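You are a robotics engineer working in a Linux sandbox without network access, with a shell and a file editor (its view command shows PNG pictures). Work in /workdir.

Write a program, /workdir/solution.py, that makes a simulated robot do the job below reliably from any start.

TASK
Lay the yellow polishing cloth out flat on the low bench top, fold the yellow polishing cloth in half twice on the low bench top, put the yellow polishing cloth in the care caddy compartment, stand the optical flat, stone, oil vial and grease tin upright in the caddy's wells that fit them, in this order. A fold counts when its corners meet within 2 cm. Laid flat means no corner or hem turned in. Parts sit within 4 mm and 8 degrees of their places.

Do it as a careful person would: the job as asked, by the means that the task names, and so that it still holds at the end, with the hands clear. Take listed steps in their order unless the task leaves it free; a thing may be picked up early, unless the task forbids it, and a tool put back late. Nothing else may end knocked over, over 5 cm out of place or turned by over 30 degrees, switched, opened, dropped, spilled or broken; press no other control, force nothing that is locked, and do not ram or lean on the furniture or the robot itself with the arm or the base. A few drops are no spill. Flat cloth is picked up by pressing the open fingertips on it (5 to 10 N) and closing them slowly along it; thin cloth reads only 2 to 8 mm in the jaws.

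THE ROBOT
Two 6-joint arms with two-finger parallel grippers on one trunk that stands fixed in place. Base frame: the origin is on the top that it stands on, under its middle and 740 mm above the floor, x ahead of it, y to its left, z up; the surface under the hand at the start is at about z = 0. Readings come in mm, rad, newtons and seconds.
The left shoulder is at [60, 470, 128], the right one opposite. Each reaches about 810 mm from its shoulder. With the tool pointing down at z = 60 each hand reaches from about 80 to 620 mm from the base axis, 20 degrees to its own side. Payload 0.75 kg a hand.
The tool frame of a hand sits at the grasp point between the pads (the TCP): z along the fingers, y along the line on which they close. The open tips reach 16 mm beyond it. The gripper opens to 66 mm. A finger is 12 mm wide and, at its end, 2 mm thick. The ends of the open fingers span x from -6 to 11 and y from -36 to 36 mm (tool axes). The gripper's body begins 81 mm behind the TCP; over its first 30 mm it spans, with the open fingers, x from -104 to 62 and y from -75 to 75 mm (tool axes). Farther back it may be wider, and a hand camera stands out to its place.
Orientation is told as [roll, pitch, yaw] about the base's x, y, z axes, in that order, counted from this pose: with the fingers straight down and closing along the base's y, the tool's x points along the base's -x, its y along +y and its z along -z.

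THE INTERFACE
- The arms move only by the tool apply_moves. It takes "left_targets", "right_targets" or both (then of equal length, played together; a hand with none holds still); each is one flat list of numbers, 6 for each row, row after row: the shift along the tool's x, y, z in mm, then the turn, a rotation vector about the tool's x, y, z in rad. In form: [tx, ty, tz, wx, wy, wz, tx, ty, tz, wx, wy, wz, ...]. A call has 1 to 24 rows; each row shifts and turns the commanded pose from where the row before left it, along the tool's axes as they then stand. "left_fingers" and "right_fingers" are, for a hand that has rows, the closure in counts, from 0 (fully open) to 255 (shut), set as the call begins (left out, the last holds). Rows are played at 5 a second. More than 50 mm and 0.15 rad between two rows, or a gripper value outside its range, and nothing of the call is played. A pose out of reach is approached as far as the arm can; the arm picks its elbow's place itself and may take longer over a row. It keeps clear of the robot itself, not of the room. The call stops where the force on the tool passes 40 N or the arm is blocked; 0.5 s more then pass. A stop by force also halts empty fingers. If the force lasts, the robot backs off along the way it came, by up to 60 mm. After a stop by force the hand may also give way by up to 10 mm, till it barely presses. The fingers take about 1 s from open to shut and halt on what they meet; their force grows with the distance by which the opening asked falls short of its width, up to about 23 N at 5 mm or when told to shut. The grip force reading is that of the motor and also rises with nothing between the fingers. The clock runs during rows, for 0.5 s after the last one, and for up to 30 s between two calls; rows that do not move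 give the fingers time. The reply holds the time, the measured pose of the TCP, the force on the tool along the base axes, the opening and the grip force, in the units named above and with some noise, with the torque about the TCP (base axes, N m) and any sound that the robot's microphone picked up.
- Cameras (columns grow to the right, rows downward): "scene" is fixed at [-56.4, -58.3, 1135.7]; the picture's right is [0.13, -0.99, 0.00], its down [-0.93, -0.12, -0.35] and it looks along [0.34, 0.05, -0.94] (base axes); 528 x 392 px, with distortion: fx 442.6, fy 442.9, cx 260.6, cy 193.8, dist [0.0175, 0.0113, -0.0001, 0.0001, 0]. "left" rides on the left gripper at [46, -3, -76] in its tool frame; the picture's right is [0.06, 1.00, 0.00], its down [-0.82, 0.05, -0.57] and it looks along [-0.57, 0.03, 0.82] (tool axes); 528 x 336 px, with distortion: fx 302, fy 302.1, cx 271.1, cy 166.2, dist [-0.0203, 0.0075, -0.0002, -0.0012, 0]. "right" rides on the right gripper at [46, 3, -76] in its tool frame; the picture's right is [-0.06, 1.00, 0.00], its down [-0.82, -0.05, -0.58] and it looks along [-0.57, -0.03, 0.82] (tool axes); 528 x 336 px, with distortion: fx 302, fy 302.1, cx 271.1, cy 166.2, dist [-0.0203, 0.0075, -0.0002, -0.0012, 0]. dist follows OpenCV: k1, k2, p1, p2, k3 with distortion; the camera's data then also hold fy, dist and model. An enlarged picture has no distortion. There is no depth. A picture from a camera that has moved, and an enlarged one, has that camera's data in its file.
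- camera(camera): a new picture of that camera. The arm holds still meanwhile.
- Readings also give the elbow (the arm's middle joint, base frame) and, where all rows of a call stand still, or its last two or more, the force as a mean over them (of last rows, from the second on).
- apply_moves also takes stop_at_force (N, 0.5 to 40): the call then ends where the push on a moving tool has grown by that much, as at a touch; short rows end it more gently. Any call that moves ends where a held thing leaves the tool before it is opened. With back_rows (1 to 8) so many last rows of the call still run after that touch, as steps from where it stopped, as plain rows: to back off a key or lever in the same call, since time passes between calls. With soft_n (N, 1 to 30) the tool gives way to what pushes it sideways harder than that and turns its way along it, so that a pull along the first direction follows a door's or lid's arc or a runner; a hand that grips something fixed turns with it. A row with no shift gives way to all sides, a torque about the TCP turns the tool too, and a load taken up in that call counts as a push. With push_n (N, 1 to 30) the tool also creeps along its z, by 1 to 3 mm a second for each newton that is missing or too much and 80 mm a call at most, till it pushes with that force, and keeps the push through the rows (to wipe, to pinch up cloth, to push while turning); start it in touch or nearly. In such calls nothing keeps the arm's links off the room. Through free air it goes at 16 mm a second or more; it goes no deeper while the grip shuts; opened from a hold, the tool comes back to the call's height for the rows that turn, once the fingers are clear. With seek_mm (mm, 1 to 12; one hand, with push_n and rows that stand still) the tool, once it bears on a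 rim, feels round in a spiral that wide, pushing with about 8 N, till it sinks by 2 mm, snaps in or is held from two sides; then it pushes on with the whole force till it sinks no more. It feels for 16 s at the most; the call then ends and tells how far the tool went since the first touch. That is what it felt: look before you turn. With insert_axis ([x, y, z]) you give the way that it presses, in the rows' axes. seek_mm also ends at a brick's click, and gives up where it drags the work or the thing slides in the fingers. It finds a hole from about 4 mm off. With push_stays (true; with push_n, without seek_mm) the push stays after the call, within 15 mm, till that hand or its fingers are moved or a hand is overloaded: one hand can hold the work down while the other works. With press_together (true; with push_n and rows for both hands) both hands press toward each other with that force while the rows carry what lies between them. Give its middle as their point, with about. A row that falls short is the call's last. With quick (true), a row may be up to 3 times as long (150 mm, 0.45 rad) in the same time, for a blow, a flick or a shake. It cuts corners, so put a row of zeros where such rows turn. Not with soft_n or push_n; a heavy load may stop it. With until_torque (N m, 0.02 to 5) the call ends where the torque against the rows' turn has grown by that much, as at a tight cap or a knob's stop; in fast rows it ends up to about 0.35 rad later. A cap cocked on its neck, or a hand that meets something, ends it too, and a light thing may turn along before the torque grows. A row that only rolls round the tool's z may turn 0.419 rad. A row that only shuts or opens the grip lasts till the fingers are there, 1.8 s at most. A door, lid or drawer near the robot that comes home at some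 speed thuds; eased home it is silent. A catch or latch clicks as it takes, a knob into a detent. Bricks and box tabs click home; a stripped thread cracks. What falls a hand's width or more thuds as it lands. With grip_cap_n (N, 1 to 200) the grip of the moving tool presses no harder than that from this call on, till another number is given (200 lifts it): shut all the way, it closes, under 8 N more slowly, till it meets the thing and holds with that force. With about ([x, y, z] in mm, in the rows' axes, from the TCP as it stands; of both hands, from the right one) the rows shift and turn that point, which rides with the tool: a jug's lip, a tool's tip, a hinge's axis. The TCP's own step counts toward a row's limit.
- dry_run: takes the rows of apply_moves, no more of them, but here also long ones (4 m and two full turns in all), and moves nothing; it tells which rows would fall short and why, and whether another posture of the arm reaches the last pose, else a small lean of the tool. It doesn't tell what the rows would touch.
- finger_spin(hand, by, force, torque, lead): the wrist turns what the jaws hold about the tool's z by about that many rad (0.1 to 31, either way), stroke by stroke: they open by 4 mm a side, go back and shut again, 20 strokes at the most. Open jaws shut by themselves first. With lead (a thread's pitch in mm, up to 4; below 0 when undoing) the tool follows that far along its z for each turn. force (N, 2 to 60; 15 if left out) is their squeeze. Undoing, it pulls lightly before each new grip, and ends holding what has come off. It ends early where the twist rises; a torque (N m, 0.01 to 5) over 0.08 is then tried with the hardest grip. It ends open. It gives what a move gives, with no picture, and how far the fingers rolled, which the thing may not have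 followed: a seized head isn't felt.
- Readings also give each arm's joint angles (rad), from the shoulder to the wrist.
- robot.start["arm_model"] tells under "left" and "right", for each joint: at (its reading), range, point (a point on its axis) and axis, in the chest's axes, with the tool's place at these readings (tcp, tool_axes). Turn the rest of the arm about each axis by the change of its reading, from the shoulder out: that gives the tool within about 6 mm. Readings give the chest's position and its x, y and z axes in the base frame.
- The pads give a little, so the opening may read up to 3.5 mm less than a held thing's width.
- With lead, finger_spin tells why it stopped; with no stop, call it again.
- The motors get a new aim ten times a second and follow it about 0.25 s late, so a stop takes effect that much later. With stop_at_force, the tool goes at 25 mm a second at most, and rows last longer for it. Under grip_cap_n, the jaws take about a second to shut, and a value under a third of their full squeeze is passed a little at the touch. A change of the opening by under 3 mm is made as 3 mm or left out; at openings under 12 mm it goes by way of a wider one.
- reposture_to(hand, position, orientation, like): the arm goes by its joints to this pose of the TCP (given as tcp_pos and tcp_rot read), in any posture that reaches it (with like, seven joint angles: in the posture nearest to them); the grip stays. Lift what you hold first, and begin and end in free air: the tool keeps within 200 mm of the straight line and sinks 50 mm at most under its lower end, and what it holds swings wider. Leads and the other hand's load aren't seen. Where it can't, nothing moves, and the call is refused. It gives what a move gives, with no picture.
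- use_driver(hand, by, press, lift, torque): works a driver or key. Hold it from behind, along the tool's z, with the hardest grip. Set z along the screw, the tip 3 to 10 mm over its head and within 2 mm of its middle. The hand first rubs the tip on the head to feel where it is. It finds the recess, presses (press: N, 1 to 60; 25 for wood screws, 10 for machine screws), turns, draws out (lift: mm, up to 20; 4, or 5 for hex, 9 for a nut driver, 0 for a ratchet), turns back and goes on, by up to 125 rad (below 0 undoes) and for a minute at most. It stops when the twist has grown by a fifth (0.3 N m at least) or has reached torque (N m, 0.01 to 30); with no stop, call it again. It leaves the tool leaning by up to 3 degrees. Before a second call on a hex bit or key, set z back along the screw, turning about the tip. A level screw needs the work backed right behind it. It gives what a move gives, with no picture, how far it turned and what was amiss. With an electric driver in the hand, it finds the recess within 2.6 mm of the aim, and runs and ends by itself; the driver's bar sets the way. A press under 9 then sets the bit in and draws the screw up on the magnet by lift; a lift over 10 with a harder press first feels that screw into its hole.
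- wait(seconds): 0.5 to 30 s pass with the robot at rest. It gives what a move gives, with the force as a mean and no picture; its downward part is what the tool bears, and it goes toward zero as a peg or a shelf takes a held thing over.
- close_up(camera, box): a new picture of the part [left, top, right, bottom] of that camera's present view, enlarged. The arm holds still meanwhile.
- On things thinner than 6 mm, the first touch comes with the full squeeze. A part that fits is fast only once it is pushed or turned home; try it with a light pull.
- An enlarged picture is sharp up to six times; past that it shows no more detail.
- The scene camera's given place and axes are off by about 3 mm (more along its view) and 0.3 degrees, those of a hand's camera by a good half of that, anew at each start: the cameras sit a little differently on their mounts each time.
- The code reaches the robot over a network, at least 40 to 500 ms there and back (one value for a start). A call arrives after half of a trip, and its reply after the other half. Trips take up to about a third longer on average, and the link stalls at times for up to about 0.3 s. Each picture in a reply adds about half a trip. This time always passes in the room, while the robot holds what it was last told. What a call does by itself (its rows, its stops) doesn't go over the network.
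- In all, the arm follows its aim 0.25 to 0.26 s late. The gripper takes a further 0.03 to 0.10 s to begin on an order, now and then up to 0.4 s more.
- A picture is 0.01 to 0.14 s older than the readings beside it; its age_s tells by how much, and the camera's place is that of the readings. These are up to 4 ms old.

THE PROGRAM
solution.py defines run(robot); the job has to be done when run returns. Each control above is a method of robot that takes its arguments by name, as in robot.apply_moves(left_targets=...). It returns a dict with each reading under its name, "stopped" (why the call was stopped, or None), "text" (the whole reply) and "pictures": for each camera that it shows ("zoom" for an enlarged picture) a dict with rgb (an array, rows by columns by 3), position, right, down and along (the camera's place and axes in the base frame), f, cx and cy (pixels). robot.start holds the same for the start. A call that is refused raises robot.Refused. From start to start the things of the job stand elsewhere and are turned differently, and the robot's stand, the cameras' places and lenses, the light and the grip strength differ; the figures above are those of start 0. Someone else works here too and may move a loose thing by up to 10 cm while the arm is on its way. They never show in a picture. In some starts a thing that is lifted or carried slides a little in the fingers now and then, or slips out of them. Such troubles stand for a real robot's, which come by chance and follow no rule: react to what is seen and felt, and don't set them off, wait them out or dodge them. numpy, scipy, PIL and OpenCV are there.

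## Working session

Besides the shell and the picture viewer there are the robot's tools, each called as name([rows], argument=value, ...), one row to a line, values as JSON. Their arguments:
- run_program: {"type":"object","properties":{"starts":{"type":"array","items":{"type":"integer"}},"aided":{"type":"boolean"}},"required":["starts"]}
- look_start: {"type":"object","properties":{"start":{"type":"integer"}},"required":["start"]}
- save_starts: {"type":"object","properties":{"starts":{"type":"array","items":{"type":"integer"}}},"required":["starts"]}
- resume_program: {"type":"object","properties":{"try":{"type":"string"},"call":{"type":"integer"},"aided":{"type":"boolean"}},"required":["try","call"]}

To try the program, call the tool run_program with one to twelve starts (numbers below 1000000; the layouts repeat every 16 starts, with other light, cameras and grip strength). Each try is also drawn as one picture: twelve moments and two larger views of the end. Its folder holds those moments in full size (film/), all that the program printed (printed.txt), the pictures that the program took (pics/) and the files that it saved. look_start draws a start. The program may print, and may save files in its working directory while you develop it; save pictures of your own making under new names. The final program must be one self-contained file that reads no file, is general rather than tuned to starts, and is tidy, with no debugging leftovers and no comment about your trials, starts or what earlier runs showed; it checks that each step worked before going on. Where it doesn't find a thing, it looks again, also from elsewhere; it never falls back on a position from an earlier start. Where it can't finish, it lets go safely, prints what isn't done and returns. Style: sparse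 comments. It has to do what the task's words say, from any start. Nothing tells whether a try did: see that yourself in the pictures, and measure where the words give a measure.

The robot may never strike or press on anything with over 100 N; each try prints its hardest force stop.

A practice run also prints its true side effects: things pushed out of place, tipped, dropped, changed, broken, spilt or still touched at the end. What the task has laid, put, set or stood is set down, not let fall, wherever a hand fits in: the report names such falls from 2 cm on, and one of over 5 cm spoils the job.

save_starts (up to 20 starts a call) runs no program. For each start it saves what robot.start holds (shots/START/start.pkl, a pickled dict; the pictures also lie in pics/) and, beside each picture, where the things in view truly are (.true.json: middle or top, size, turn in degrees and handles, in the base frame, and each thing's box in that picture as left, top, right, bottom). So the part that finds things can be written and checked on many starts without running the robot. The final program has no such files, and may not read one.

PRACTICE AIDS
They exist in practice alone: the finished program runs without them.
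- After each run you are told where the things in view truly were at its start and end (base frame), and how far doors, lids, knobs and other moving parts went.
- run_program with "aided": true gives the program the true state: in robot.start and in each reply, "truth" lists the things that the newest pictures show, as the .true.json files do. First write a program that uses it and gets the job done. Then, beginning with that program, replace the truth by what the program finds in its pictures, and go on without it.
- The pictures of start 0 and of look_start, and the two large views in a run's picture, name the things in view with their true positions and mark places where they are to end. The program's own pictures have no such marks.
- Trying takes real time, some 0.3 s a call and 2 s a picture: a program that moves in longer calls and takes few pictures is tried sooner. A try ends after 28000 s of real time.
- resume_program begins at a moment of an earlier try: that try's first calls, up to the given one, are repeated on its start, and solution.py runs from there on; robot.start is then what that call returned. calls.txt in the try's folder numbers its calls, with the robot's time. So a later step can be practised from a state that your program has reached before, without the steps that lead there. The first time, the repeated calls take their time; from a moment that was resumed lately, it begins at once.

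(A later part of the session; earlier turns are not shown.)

```bash
cd /workdir; ls; wc -l src/*.py
```

```text
build.py
dev
exp
pics
runs
shots
solution.py
src
start0
  285 src/00_base.py
  292 src/10_rig.py
  281 src/20_see.py
  219 src/25_parts.py
  200 src/30_job.py
  393 src/40_cloth.py
  291 src/50_parts.py
 1961 total
```

```bash
cd /workdir; cat src/00_base.py src/10_rig.py
```

```text
import copy
import itertools
import math

import cv2
import numpy as np
from scipy import ndimage, optimize
from scipy.spatial.transform import Rotation

HANDS = ("left", "right")
UP = np.array([0.0, 0.0, 1.0])
DOWN_AXES = np.diag([-1.0, 1.0, -1.0])
FULL_OPEN = 66.0
FINGER_END = np.array([2.5, 0.0, 16.0])


class Failed(Exception):
    pass


def other(hand):
    return HANDS[1 - HANDS.index(hand)]


# ---------------------------------------------------------------- geometry

def vec(*a):
    return np.array(a, float)


def norm(v):
    return float(np.linalg.norm(v))


def unit(v):
    return np.asarray(v, float) / max(norm(v), 1e-9)


def at(p, z):
    return vec(p[0], p[1], z)


def heading(a):
    return vec(math.cos(a), math.sin(a), 0.0)


def bearing(v):
    return math.atan2(v[1], v[0])


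def wrap(a, period=2 * math.pi):
    return (a + period / 2) % period - period / 2


def turn(v):
    return cv2.Rodrigues(np.asarray(v, float))[0]


def turn_of(R):
    return Rotation.from_matrix(R).as_rotvec()


def pose(p, R):
    T = np.eye(4)
    T[:3, :3], T[:3, 3] = R, p
    return T


def inv(T):
    return pose(-T[:3, :3].T @ T[:3, 3], T[:3, :3].T)


def apply(T, P):
    return np.asarray(P, float) @ T[:3, :3].T + T[:3, 3]


def shifted(T, d):
    return pose(T[:3, 3] + d, T[:3, :3])


def pointing_down(yaw=0.0, lean=(0.0, 0.0)):
    """Tool axes turned by yaw, the fingers then leaning toward the level vector lean (rad)."""
    return turn([lean[1], -lean[0], 0.0]) @ turn([0.0, 0.0, yaw]) @ DOWN_AXES


def between(A, B, s):
    w = turn_of(A[:3, :3].T @ B[:3, :3])
    return pose(A[:3, 3] + s * (B[:3, 3] - A[:3, 3]), A[:3, :3] @ turn(s * w))


# ---------------------------------------------------------------- cameras

class View:
    hidden = None

    def __init__(self, pic):
        self.rgb = np.ascontiguousarray(pic["rgb"])
        self.h, self.w = self.rgb.shape[:2]
        self.K = np.array([[pic["f"], 0, pic["cx"]], [0, pic.get("fy", pic["f"]), pic["cy"]], [0, 0, 1.0]])
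        if pic.get("dist") is not None:
            self.rgb = cv2.undistort(self.rgb, self.K, np.asarray(pic["dist"], float))
        u, _, v = np.linalg.svd(np.column_stack([pic["right"], pic["down"], pic["along"]]))
        self.T = pose(pic["position"], u @ v)

    @property
    def eye(self):
        return self.T[:3, 3]

    def scale(self, P):
        """Pixels to the millimetre at this point."""
        return self.K[0, 0] / max((P - self.eye) @ self.T[:3, 2], 30.0)

    def shows(self, uv):
        inside = ((uv > 3) & (uv < [self.w - 4, self.h - 4])).all(1)
        if self.hidden is not None:
            inside[inside] = ~self.hidden[uv[inside, 1].astype(int), uv[inside, 0].astype(int)]
        return inside

    def project(self, P):
        c = (np.asarray(P, float) - self.eye) @ self.T[:3, :3]
        return (c / np.maximum(c[..., 2:], 1e-3) @ self.K.T)[..., :2]

    def rays(self, uv):
        uv = np.asarray(uv, float)
        return np.concatenate([uv, np.ones(uv.shape[:-1] + (1,))], -1) @ np.linalg.inv(self.K).T @ self.T[:3, :3].T

    def on_level(self, uv, z=0.0):
        d = self.rays(uv)
        return self.eye + d * ((z - self.eye[2]) / np.minimum(d[..., 2:], -1e-3))

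    def homography(self, z=0.0):
        R = self.T[:3, :3].T
        return self.K @ np.column_stack([R[:, 0], R[:, 1], R @ (z * UP - self.eye)])


class Grid:
    """A top view: rows run along x, columns along y."""

    def __init__(self, lo, hi, cell=1.0):
        self.lo, self.cell = np.array(lo[:2], float), cell
        self.shape = tuple(int(n) for n in np.ceil((np.array(hi[:2]) - self.lo) / cell))
        self.A = np.array([[0, cell, self.lo[0]], [cell, 0, self.lo[1]], [0, 0, 1.0]])

    def to_world(self, cr):
        return np.asarray(cr, float)[..., ::-1] * self.cell + self.lo

    def to_cell(self, P):
        return ((np.asarray(P, float)[..., :2] - self.lo) / self.cell)[..., ::-1]

    def points(self):
        return self.to_world(np.stack(np.meshgrid(np.arange(self.shape[1]), np.arange(self.shape[0])), -1))

    def warp(self, view, image, z=0.0):
        return cv2.warpPerspective(image, view.homography(z) @ self.A, self.shape[::-1],
                                   flags=cv2.INTER_LINEAR | cv2.WARP_INVERSE_MAP)

    def sample(self, image, P, outside=0.0):
        cr = self.to_cell(P)
        return ndimage.map_coordinates(image, [cr[..., 1], cr[..., 0]], order=1, cval=outside, output=float)

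    def fill(self, polygon, image=None):
        image = np.zeros(self.shape, np.uint8) if image is None else image
        return cv2.fillPoly(image, [np.round(self.to_cell(polygon) * 8).astype(np.int32)], 1, shift=3)


def disc(radius):
    n = 2 * int(round(radius)) + 1
    return cv2.getStructuringElement(cv2.MORPH_ELLIPSE, (n, n))


class Speckles:
    """The bench top's grain as the scene camera sees it; a hand camera finds its place on it."""

    def __init__(self, views, grid):
        self.grid = grid
        self.map, self.known = np.zeros(grid.shape, np.float32), np.zeros(grid.shape, bool)
        for view in views:
            grain, ok = self.grain(view, grid, view.rgb)
            self.map[ok] = grain[ok]
            self.known |= ok

    @staticmethod
    def grain(view, grid, rgb):
        top = grid.warp(view, rgb).astype(np.float32)
        grey = top.mean(2) + 1
        if not (grey > 5).any():
            return np.zeros(grid.shape, np.float32), np.zeros(grid.shape, bool)
        ok = (grey > 0.55 * np.percentile(grey[grey > 5], 85)) & (np.ptp(top, axis=2) < 0.3 * grey)
        d = np.dstack([grid.points() - view.eye[:2], np.full(grid.shape, -view.eye[2])])
        ok &= (d @ view.T[:3, 2] > 10) & ((d * d).sum(2) < 2.2 * view.eye[2] * view.K[0, 0])
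        ok = cv2.erode(ok.astype(np.uint8), np.ones((13, 13), np.uint8)) > 0
        level = np.log(grey)
        fine = cv2.GaussianBlur(level, (0, 0), 0.9) - cv2.GaussianBlur(level, (0, 0), 2.5)
        return np.clip(fine, -0.06, 0.06) * ok, ok

    def matches(self, view, reach, half=18):
        """Rows of (x, y as the view places a patch; x, y where it lies on the map)."""
        c = self.grid.to_cell(view.on_level([view.w / 2, view.h / 4]))[::-1].round().astype(int)
        lo, hi = np.maximum(c - 260, 0), np.minimum(c + 260, self.grid.shape)
        if (hi - lo).min() < 2 * (half + reach) + 2:
            return np.zeros((0, 4))
        part = np.s_[lo[0]:hi[0], lo[1]:hi[1]]
        grid = Grid(self.grid.lo + lo, self.grid.lo + hi - 0.5)
        grain, ok = self.grain(view, grid, cv2.GaussianBlur(view.rgb, (0, 0), 0.8))
        ground, span = self.map[part], half + reach
        cover = cv2.blur((ok & self.known[part]).astype(np.float32), (2 * half, 2 * half))
        found = []
        for r, c in np.argwhere(cover[span:-span:12, span:-span:12] > 0.6) * 12 + span:
            s = cv2.matchTemplate(ground[r - span:r + span, c - span:c + span],
                                  grain[r - half:r + half, c - half:c + half], cv2.TM_CCOEFF_NORMED)
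            _, best, _, (j, i) = cv2.minMaxLoc(s)
            if best > 0.45 and 0 < i < 2 * reach and 0 < j < 2 * reach:
                peak = lambda a, b: 0.5 * (a - b) / (a - 2 * best + b - 1e-9)
                move = vec(j - reach + peak(s[i, j - 1], s[i, j + 1]), i - reach + peak(s[i - 1, j], s[i + 1, j]))
                found.append([*grid.to_world([c, r]), *grid.to_world(move + [c, r])])
        return np.array(found).reshape(-1, 4)


# ---------------------------------------------------------------- arms

class Arm:
    """Kinematics, and a fitted model of where the hand truly is when it reads a pose."""
    JOINTS = [0, 1, 3, 4, 5, 6]
    SPREAD = np.r_[0.01, 0.01, 0.01, 0.04, 0.04, 0.04, [3.0] * 3, [0.005] * 3, [1.5] * 3, [0.004] * 3]

    def __init__(self, model, chest):
        pick = lambda key: np.array([model[key][j] for j in self.JOINTS], float)
        q, points = pick("at"), pick("point") + chest
        self.limits, self.side, self.shoulder = pick("range"), pick("axis")[0][2], points[1]
        upper = points[2] - self.shoulder
        self.upper, self.fore = norm(upper), norm(points[4] - points[2])
        self.hand = norm(model["tcp"] + chest - points[4])
        self.crook = math.atan2(upper @ heading(self.side * q[0]), upper[2]) - q[1]
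        self.fit, self.doubt = np.zeros(len(self.SPREAD)), np.eye(len(self.SPREAD))

    def inverse(self, T):
        """Joint angles (elbow up, wrist bent down), and their axes and places."""
        wrist = T[:3, 3] - self.hand * T[:3, 2]
        w = wrist - self.shoulder
        d = np.clip(norm(w), 60.0, self.upper + self.fore - 0.01)
        swing = bearing(w)
        lift = math.atan2(math.hypot(w[0], w[1]), w[2])
        lift -= math.acos((self.upper ** 2 + d * d - self.fore ** 2) / (2 * self.upper * d))
        bend = math.pi - math.acos((self.upper ** 2 + self.fore ** 2 - d * d) / (2 * self.upper * self.fore))
        F = turn([0, 0, swing]) @ turn([0, lift + bend, 0])
        M = F.T @ T[:3, :3]
        roll, twist = math.atan2(M[1, 2], M[0, 2]), math.atan2(M[2, 1], -M[2, 0])
        pitch = math.acos(max(-1.0, min(1.0, M[2, 2])))
        q = vec(self.side * swing, lift - self.crook, bend + self.crook, self.side * roll, pitch, self.side * twist)
        axes = np.array([UP, F[:, 1], F[:, 1], F[:, 2], F @ heading(roll + math.pi / 2), T[:3, 2]])
        return q, axes, np.array([self.shoulder, self.shoulder, wrist - self.fore * F[:, 2], wrist, wrist, wrist])

    def margin(self, T):
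        """How far (rad) a pose is from joint ends, a stretched elbow, a straight wrist and the trunk."""
        q = self.inverse(T)[0]
        ends = min(np.min(q - self.limits[:, 0]), np.min(self.limits[:, 1] - q))
        inward = -np.sign(self.shoulder[1]) * self.side * q[0]
        return float(min(ends - 0.05, q[2] - self.crook - 0.35, q[4] - 0.2, 2.0 - abs(q[3]), 1.9 + inward, 3 * (1.28 - inward)))

    def sensitivity(self, T):
        _, axes, points = self.inverse(T)
        p, R, E, O = T[:3, 3], T[:3, :3], np.eye(3), np.zeros((3, 3))
        return np.block([[np.cross(axes, p - points).T, E, np.cross(E, p).T, R, O], [axes.T, O, E, O, R]]) * self.SPREAD

    def true(self, T, sign=1.0):
        e = sign * self.sensitivity(T) @ self.fit
        return pose(T[:3, 3] + e[:3], turn(e[3:]) @ T[:3, :3])

    def read(self, T):
        guess = self.true(T, -1.0)
        return guess @ inv(self.true(guess)) @ T

    def learn(self, T, error, spread):
        J = self.sensitivity(T)
        S = J @ self.doubt @ J.T + spread + np.diag([0.5 ** 2] * 3 + [0.002 ** 2] * 3)
        miss = error - J @ self.fit
        if miss @ np.linalg.solve(S, miss) > 60:
            return False
        gain = self.doubt @ J.T @ np.linalg.inv(S)
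        self.fit, self.doubt = self.fit + gain @ miss, self.doubt - gain @ J @ self.doubt
        return True

    def uncertainty(self, T):
        J = self.sensitivity(T)[:3]
        return math.sqrt(np.trace(J @ self.doubt @ J.T))


# ---------------------------------------------------------------- motion and looking

FELL_SHORT = "fell short"


class Rig:
    def __init__(self, robot):
        self.robot = robot
        self.state = dict(robot.start)
        chest = np.array(self.state["chest position"], float)
        self.arm = {h: Arm(robot.start["arm_model"][h], chest) for h in HANDS}
        self.white = None
        self.scene = self.picture("scene")
        self.speckles = None
        self.mount_error = {h: np.zeros(3) for h in HANDS}

    def call(self, name, **args):
        reply = getattr(self.robot, name)(**args)
        self.state.update({k: v for k, v in reply.items() if k != "pictures"})
        return reply

    def reading(self, hand):
        R = Rotation.from_euler("xyz", self.state[hand + "_tcp_rot"]).as_matrix() @ DOWN_AXES
        return pose(self.state[hand + "_tcp_pos"], R)

    def where(self, hand):
        return self.arm[hand].true(self.reading(hand))

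    def width(self, hand):
        return self.state[hand + "_grip_width"]

    def force(self, hand):
        return np.array(self.state[hand + "_wrist_force"], float)

    def picture(self, camera):
        view = View(self.call("camera", camera=camera)["pictures"][camera])
        view.white = self.white if camera == "scene" and self.white is not None else white_of(view)
        return view

    def close_up(self, box):
        view = View(self.call("close_up", camera="scene", box=[int(round(b)) for b in box])["pictures"]["zoom"])
        view.white = self.scene.white
        return view

    def zoom(self, points):
        """A close-up of the scene camera that holds these points."""
        uv = self.scene.project(points)
        size = vec(self.scene.w, self.scene.h)
        half = size / 2 * np.clip((np.ptp(uv, axis=0) / size).max() + 0.01, 1 / 6, 1.0)
        mid = np.clip((uv.min(0) + uv.max(0)) / 2, half, size - half)
        return self.close_up([*(mid - half), *(mid + half)])

    def tiles(self, lo, hi, span=330.0):
        """Close-ups that cover this part of the bench, each about span mm wide."""
        size = vec(self.scene.w, self.scene.h)
        uv = self.scene.project(np.dstack([Grid(lo, np.add(hi, 20), 20).points()] * 2)[..., :3] * [1, 1, 0]).reshape(-1, 2)
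        uv = uv[((uv > 0) & (uv < size)).all(1)]
        mid = at(np.add(lo, hi) / 2, 0)
        box = size * np.clip(span * self.scene.K[0, 0] / norm(mid - self.scene.eye) / size[0], 1 / 6, 1.0)
        counts = np.maximum(1, np.ceil((np.ptp(uv, axis=0) - 0.1 * box) / (0.9 * box))).astype(int)
        slack = np.minimum(np.ptp(uv, axis=0) - box, 0) / 2
        starts = [np.linspace(uv[:, k].min() + slack[k], uv[:, k].max() - box[k] - slack[k], counts[k]) for k in (0, 1)]
        views = []
        for corner in ((u, v) for v in starts[1] for u in starts[0]):
            corner = np.clip(corner, 0, size - box)
            if ((uv > corner + 0.08 * box) & (uv < corner + 0.92 * box)).all(1).any():
                views.append(self.close_up([*corner, *(corner + box)]))
        return views

    def sight_fingers(self, hand):
        """Finds how the hand's camera truly sits, from where it sees the fingers' edges."""
        view = self.picture(hand)
        view.T = inv(self.reading(hand)) @ view.T
        P, D, half = [], [], self.width(hand) / 2 + 0.65
        for s in (-1, 1):
            rim = np.array([[14.1, half + 14.1, -14], [7.8, half + 2.1, 16], [7.8, half, 16],
                            [-2.1, half, 16], [-9.6, half + 1.2, -14]]) * [1, s, 1]
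            for a, b in (rim[0:2], rim[2:4], rim[3:5]):
                marks = np.linspace(0.12, 0.88, 12)
                P += [a + (b - a) * t for t in marks]
                D += [s * unit(b - a)] * len(marks)
        P, D = np.array(P), np.array(D)
        x, share = fit_edges([view], lambda x, _: (P + x, D, np.tile(np.eye(3), (len(P), 1, 1))),
                             [0, 0, 0], [2, 2, 2], (5, 3, 1.5, 1), darker=True)
        if share > 0.7:
            self.mount_error[hand] = x
        return share > 0.7

    def look(self, hand, learn=True):
        """A picture of the hand's camera, placed where it truly is."""
        view = self.picture(hand)
        T, arm = self.reading(hand), self.arm[hand]
        view.mount = shifted(inv(T) @ view.T, -self.mount_error[hand])
        view.T = view.mount
        view.hidden = fingers_in(view, self.width(hand))
        view.T = arm.true(T) @ view.mount
        view.fixed = bool(learn) and self.speckles is not None and self.locate(view, T, arm)
        view.T = arm.true(T) @ view.mount
        return view

    def locate(self, view, T, arm):
        x = arm.sensitivity(T) @ arm.fit
        for reach in (32, 8, 3) if arm.uncertainty(T) > 2.5 else (10, 3):
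            m = self.speckles.matches(view, reach)
            if len(m) >= 12 and reach > 8:
                agree = cv2.estimateAffine2D(m[:, :2].copy(), m[:, 2:].copy(), ransacReprojThreshold=2.0)[1]
                m = m[agree.ravel() > 0]
            if len(m) < 12:
                return False
            uv = view.project(np.c_[m[:, :2], np.zeros(len(m))])

            def misses(x):
                view.T = pose(T[:3, 3] + x[:3], turn(x[3:]) @ T[:3, :3]) @ view.mount
                return np.r_[((view.on_level(uv)[:, :2] - m[:, 2:]) / 0.4).ravel(), x[:3] / 15, x[3:] / 0.1]

            fit = optimize.least_squares(misses, x, loss="soft_l1", x_scale=[1, 1, 1, 0.01, 0.01, 0.01])
            x = fit.x
            misses(x)
        return len(m) >= 25 and arm.learn(T, x, 2 * np.linalg.inv(fit.jac.T @ fit.jac))

    def play(self, paths, fingers=None, **options):
        """Plays equally long lists of poses, one row each; returns why it stopped, if it did."""
        rows = {}
        for hand, path in paths.items():
            last, rows[hand] = self.reading(hand), []
            for T in path:
                if T is not None and self.arm[hand].margin(T) < -0.15:
                    raise Failed("the %s hand cannot reach %s" % (hand, T[:3, 3].round()))
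                T = last if T is None else self.arm[hand].read(T)
                D = inv(last) @ T
                rows[hand].append([*D[:3, 3], *turn_of(D[:3, :3])])
                last = T
        for i in range(0, len(next(iter(rows.values()))), 24):
            args = {h + "_targets": [round(float(x), 5) for r in rows[h][i:i + 24] for x in r] for h in rows}
            for hand, opening in (fingers or {}).items():
                args[hand + "_fingers"] = int(np.clip(round(255 * (1 - opening / FULL_OPEN)), 0, 255))
            stopped = self.call("apply_moves", **args, **options)["stopped"]
            if stopped:
                return stopped
            for hand, path in paths.items():
                T = path[min(i + 23, len(path) - 1)]
                if T is not None and not options and norm(T[:3, 3] - self.where(hand)[:3, 3]) > 35:
                    return FELL_SHORT
        return None

    def follow(self, ways, step=40.0, twist=0.13, fingers=None, **options):
        """Moves through way points (equally many for each hand) at up to step mm a row."""
        last = {h: self.where(h) for h in ways}
        paths = {h: [] for h in ways}
        for goals in zip(*ways.values()):
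            goals = dict(zip(ways, goals))
            gaps = [inv(last[h]) @ goals[h] for h in ways]
            n = max(1, *(math.ceil(max(norm(D[:3, 3]) / step, norm(turn_of(D[:3, :3])) / twist)) for D in gaps))
            for h in ways:
                paths[h] += [between(last[h], goals[h], (i + 1) / n) for i in range(n)]
            last = goals
        return self.play(paths, fingers, **options)

    def lower(self, goals, heights, up=UP, **options):
        """Comes down on the goals in stages, aiming anew each time, as the joints lag."""
        for z in heights:
            stopped = self.follow({h: [shifted(T, z * up)] for h, T in goals.items()}, 13.0, **options)
            if stopped:
                return stopped
        return None

    def grip(self, openings, rows=5, **options):
        return self.play({h: [None] * rows for h in openings}, openings, **options)

    def swing(self, hand, A, B, count=12):
        """Way points from A to B that turn about the shoulder and keep the wrist within its range."""
        arm = self.arm[hand]
        c = at(arm.shoulder, 0)
        spin = lambda angle: pose(c - turn([0, 0, angle]) @ c, turn([0, 0, angle]))
        ends = []
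        for T in (A, B):
            angle = bearing(T[:3, 3] - arm.hand * T[:3, 2] - c)
            roll = arm.side * arm.inverse(T)[0][5]
            ends.append((angle, roll, spin(-angle) @ T @ pose(0, turn([0, 0, -roll]))))
        (a, r, A0), (b, s, B0) = ends
        return [spin(a + (b - a) * t) @ between(A0, B0, t) @ pose(0, turn([0, 0, r + (s - r) * t]))
                for t in np.linspace(0, 1, count + 1)[1:]]

    def within_reach(self, hand, T):
        """The pose, drawn toward the shoulder if it lies too far out, and forward if too near the trunk."""
        arm = self.arm[hand]
        forward = heading(np.sign(arm.shoulder[1]) * (math.pi / 2 - 1.29))
        T = shifted(T, forward * max(0.0, (arm.shoulder + arm.hand * T[:3, 2] - T[:3, 3]) @ forward))
        w = T[:3, 3] - arm.hand * T[:3, 2] - arm.shoulder
        most = (arm.upper + arm.fore) * math.cos(0.19)
        if norm(w) <= most:
            return T
        flat = math.hypot(w[0], w[1])
        return shifted(T, at(w, 0) * (math.sqrt(max(most ** 2 - w[2] ** 2, 1.0)) / flat - 1))

    def route(self, goals, height):
        """Way points up to the height, across, and down to the goals; two hands keep a gap while they turn."""
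        ends = [{h: self.where(h) for h in HANDS}, {**{h: self.where(h) for h in HANDS}, **goals}]
        ways = {}
        for hand, B in goals.items():
            high = []
            for end in ends:
                gap = at(end[hand][:3, 3] - end[other(hand)][:3, 3], 0)
                aside = unit(gap) * np.clip((300 - norm(gap)) / 2, 0, 70) * (len(goals) > 1)
                high.append(shifted(end[hand], aside + UP * max(0.0, height - end[hand][2, 3])))
            A = ends[0][hand]
            far = norm((B - A)[:2, 3]) + 300 * norm(turn_of(A[:3, :3].T @ B[:3, :3])) > 15
            way = [shifted(A, UP * (high[0] - A)[2, 3]), high[0]] + self.swing(hand, *high, count=6) if far else [A] * 8
            way.append(shifted(B, UP * (way[-1] - B)[2, 3] * far))
            ways[hand] = [self.within_reach(hand, T) for T in way] + [B]
        return ways

    def detour(self, hand, way):
        """Goes by the joints to the end of a way that the wrist cannot follow."""
        arm = self.arm[hand]
        try:
            self.follow({hand: way[:1]})
        except Failed:
            pass
        T = arm.read(way[-2] if arm.margin(way[-2]) > 0 else way[-1])
        try:
            return self.call("reposture_to", hand=hand, position=T[:3, 3].tolist(), like=np.insert(arm.inverse(T)[0], 2, 0).tolist(),
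                             orientation=Rotation.from_matrix(T[:3, :3] @ DOWN_AXES).as_euler("xyz").tolist())["stopped"]
        except self.robot.Refused:
            raise Failed("the %s hand finds no way to its place" % hand) from None

    def travel(self, goals, height=150.0, step=44.0, fingers=None):
        for _ in range(3):
            ways = self.route(goals, height)
            try:
                stopped = (self.follow({h: way[:-2] for h, way in ways.items()}, step, fingers=fingers)
                           or self.follow({h: way[-2:] for h, way in ways.items()}, step))
            except Failed as e:
                log("detour", e)
                stopped = any([self.detour(h, way) for h, way in ways.items()]) or self.follow(
                    {h: way[-1:] for h, way in ways.items()}, step, fingers=fingers)
            if not stopped and all(norm(B[:3, 3] - self.where(h)[:3, 3]) < 25 for h, B in goals.items()):
                return
            log("travel", stopped, {h: (B[:3, 3], self.where(h)[:3, 3]) for h, B in goals.items()})
            height += 30
        raise Failed("a hand did not get to its place")

    def park(self, *hands):
        goals = {}
        for hand in hands or HANDS:
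            arm = self.arm[hand]
            out = -1.05 * arm.side
            goals[hand] = pose(at(arm.shoulder + 290 * heading(out), 250), pointing_down(out))
        goals = {h: T for h, T in goals.items() if norm(T[:3, 3] - self.where(h)[:3, 3]) > 30}
        if goals:
            self.travel(goals, 200.0)


def fingers_in(view, opening):
    """Where the fingers hide the view of a hand's camera, which is placed in the tool's frame."""
    hidden = np.zeros((view.h, view.w), np.uint8)
    for s in (-1, 1):
        finger = [[x + np.sign(x) * 0.24 * d, s * (opening / 2 + t * (2.5 + 0.42 * d)), FINGER_END[2] - d]
                  for d in (0, 68) for x in (-2.5, 8.0) for t in (0, 1)]
        cv2.fillConvexPoly(hidden, cv2.convexHull(view.project(finger).round().astype(np.int32)), 1)
    return cv2.dilate(hidden, disc(4)) > 0


def tip_pose(tip, R):
    return pose(tip - R @ FINGER_END, R)


def tip_of(T):
    return apply(T, FINGER_END)


def leaning(yaw, lean):
    """Tool axes whose closing line stays level while the fingers lean toward the yaw."""
    return pointing_down(yaw, heading(yaw)[:2] * lean)


def stretch_to(arm, tip, R, most=575.0):
    """The pose with its fingertips at tip, leaning as far as the arm's reach demands."""
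    forward = heading(np.sign(arm.shoulder[1]) * (math.pi / 2 - 1.23))
    for _ in range(70):
        T = tip_pose(tip, R)
        w = T[:3, 3] - arm.hand * T[:3, 2] - arm.shoulder
        if w @ forward < 0:
            way = -forward
        elif norm(w) > most or (w[2] > 250 and arm.inverse(T)[0][4] > 2.0):
            way = unit(at(w, 0))
        else:
            break
        R = turn(np.cross(way, UP) * 0.025) @ R
    return T
```

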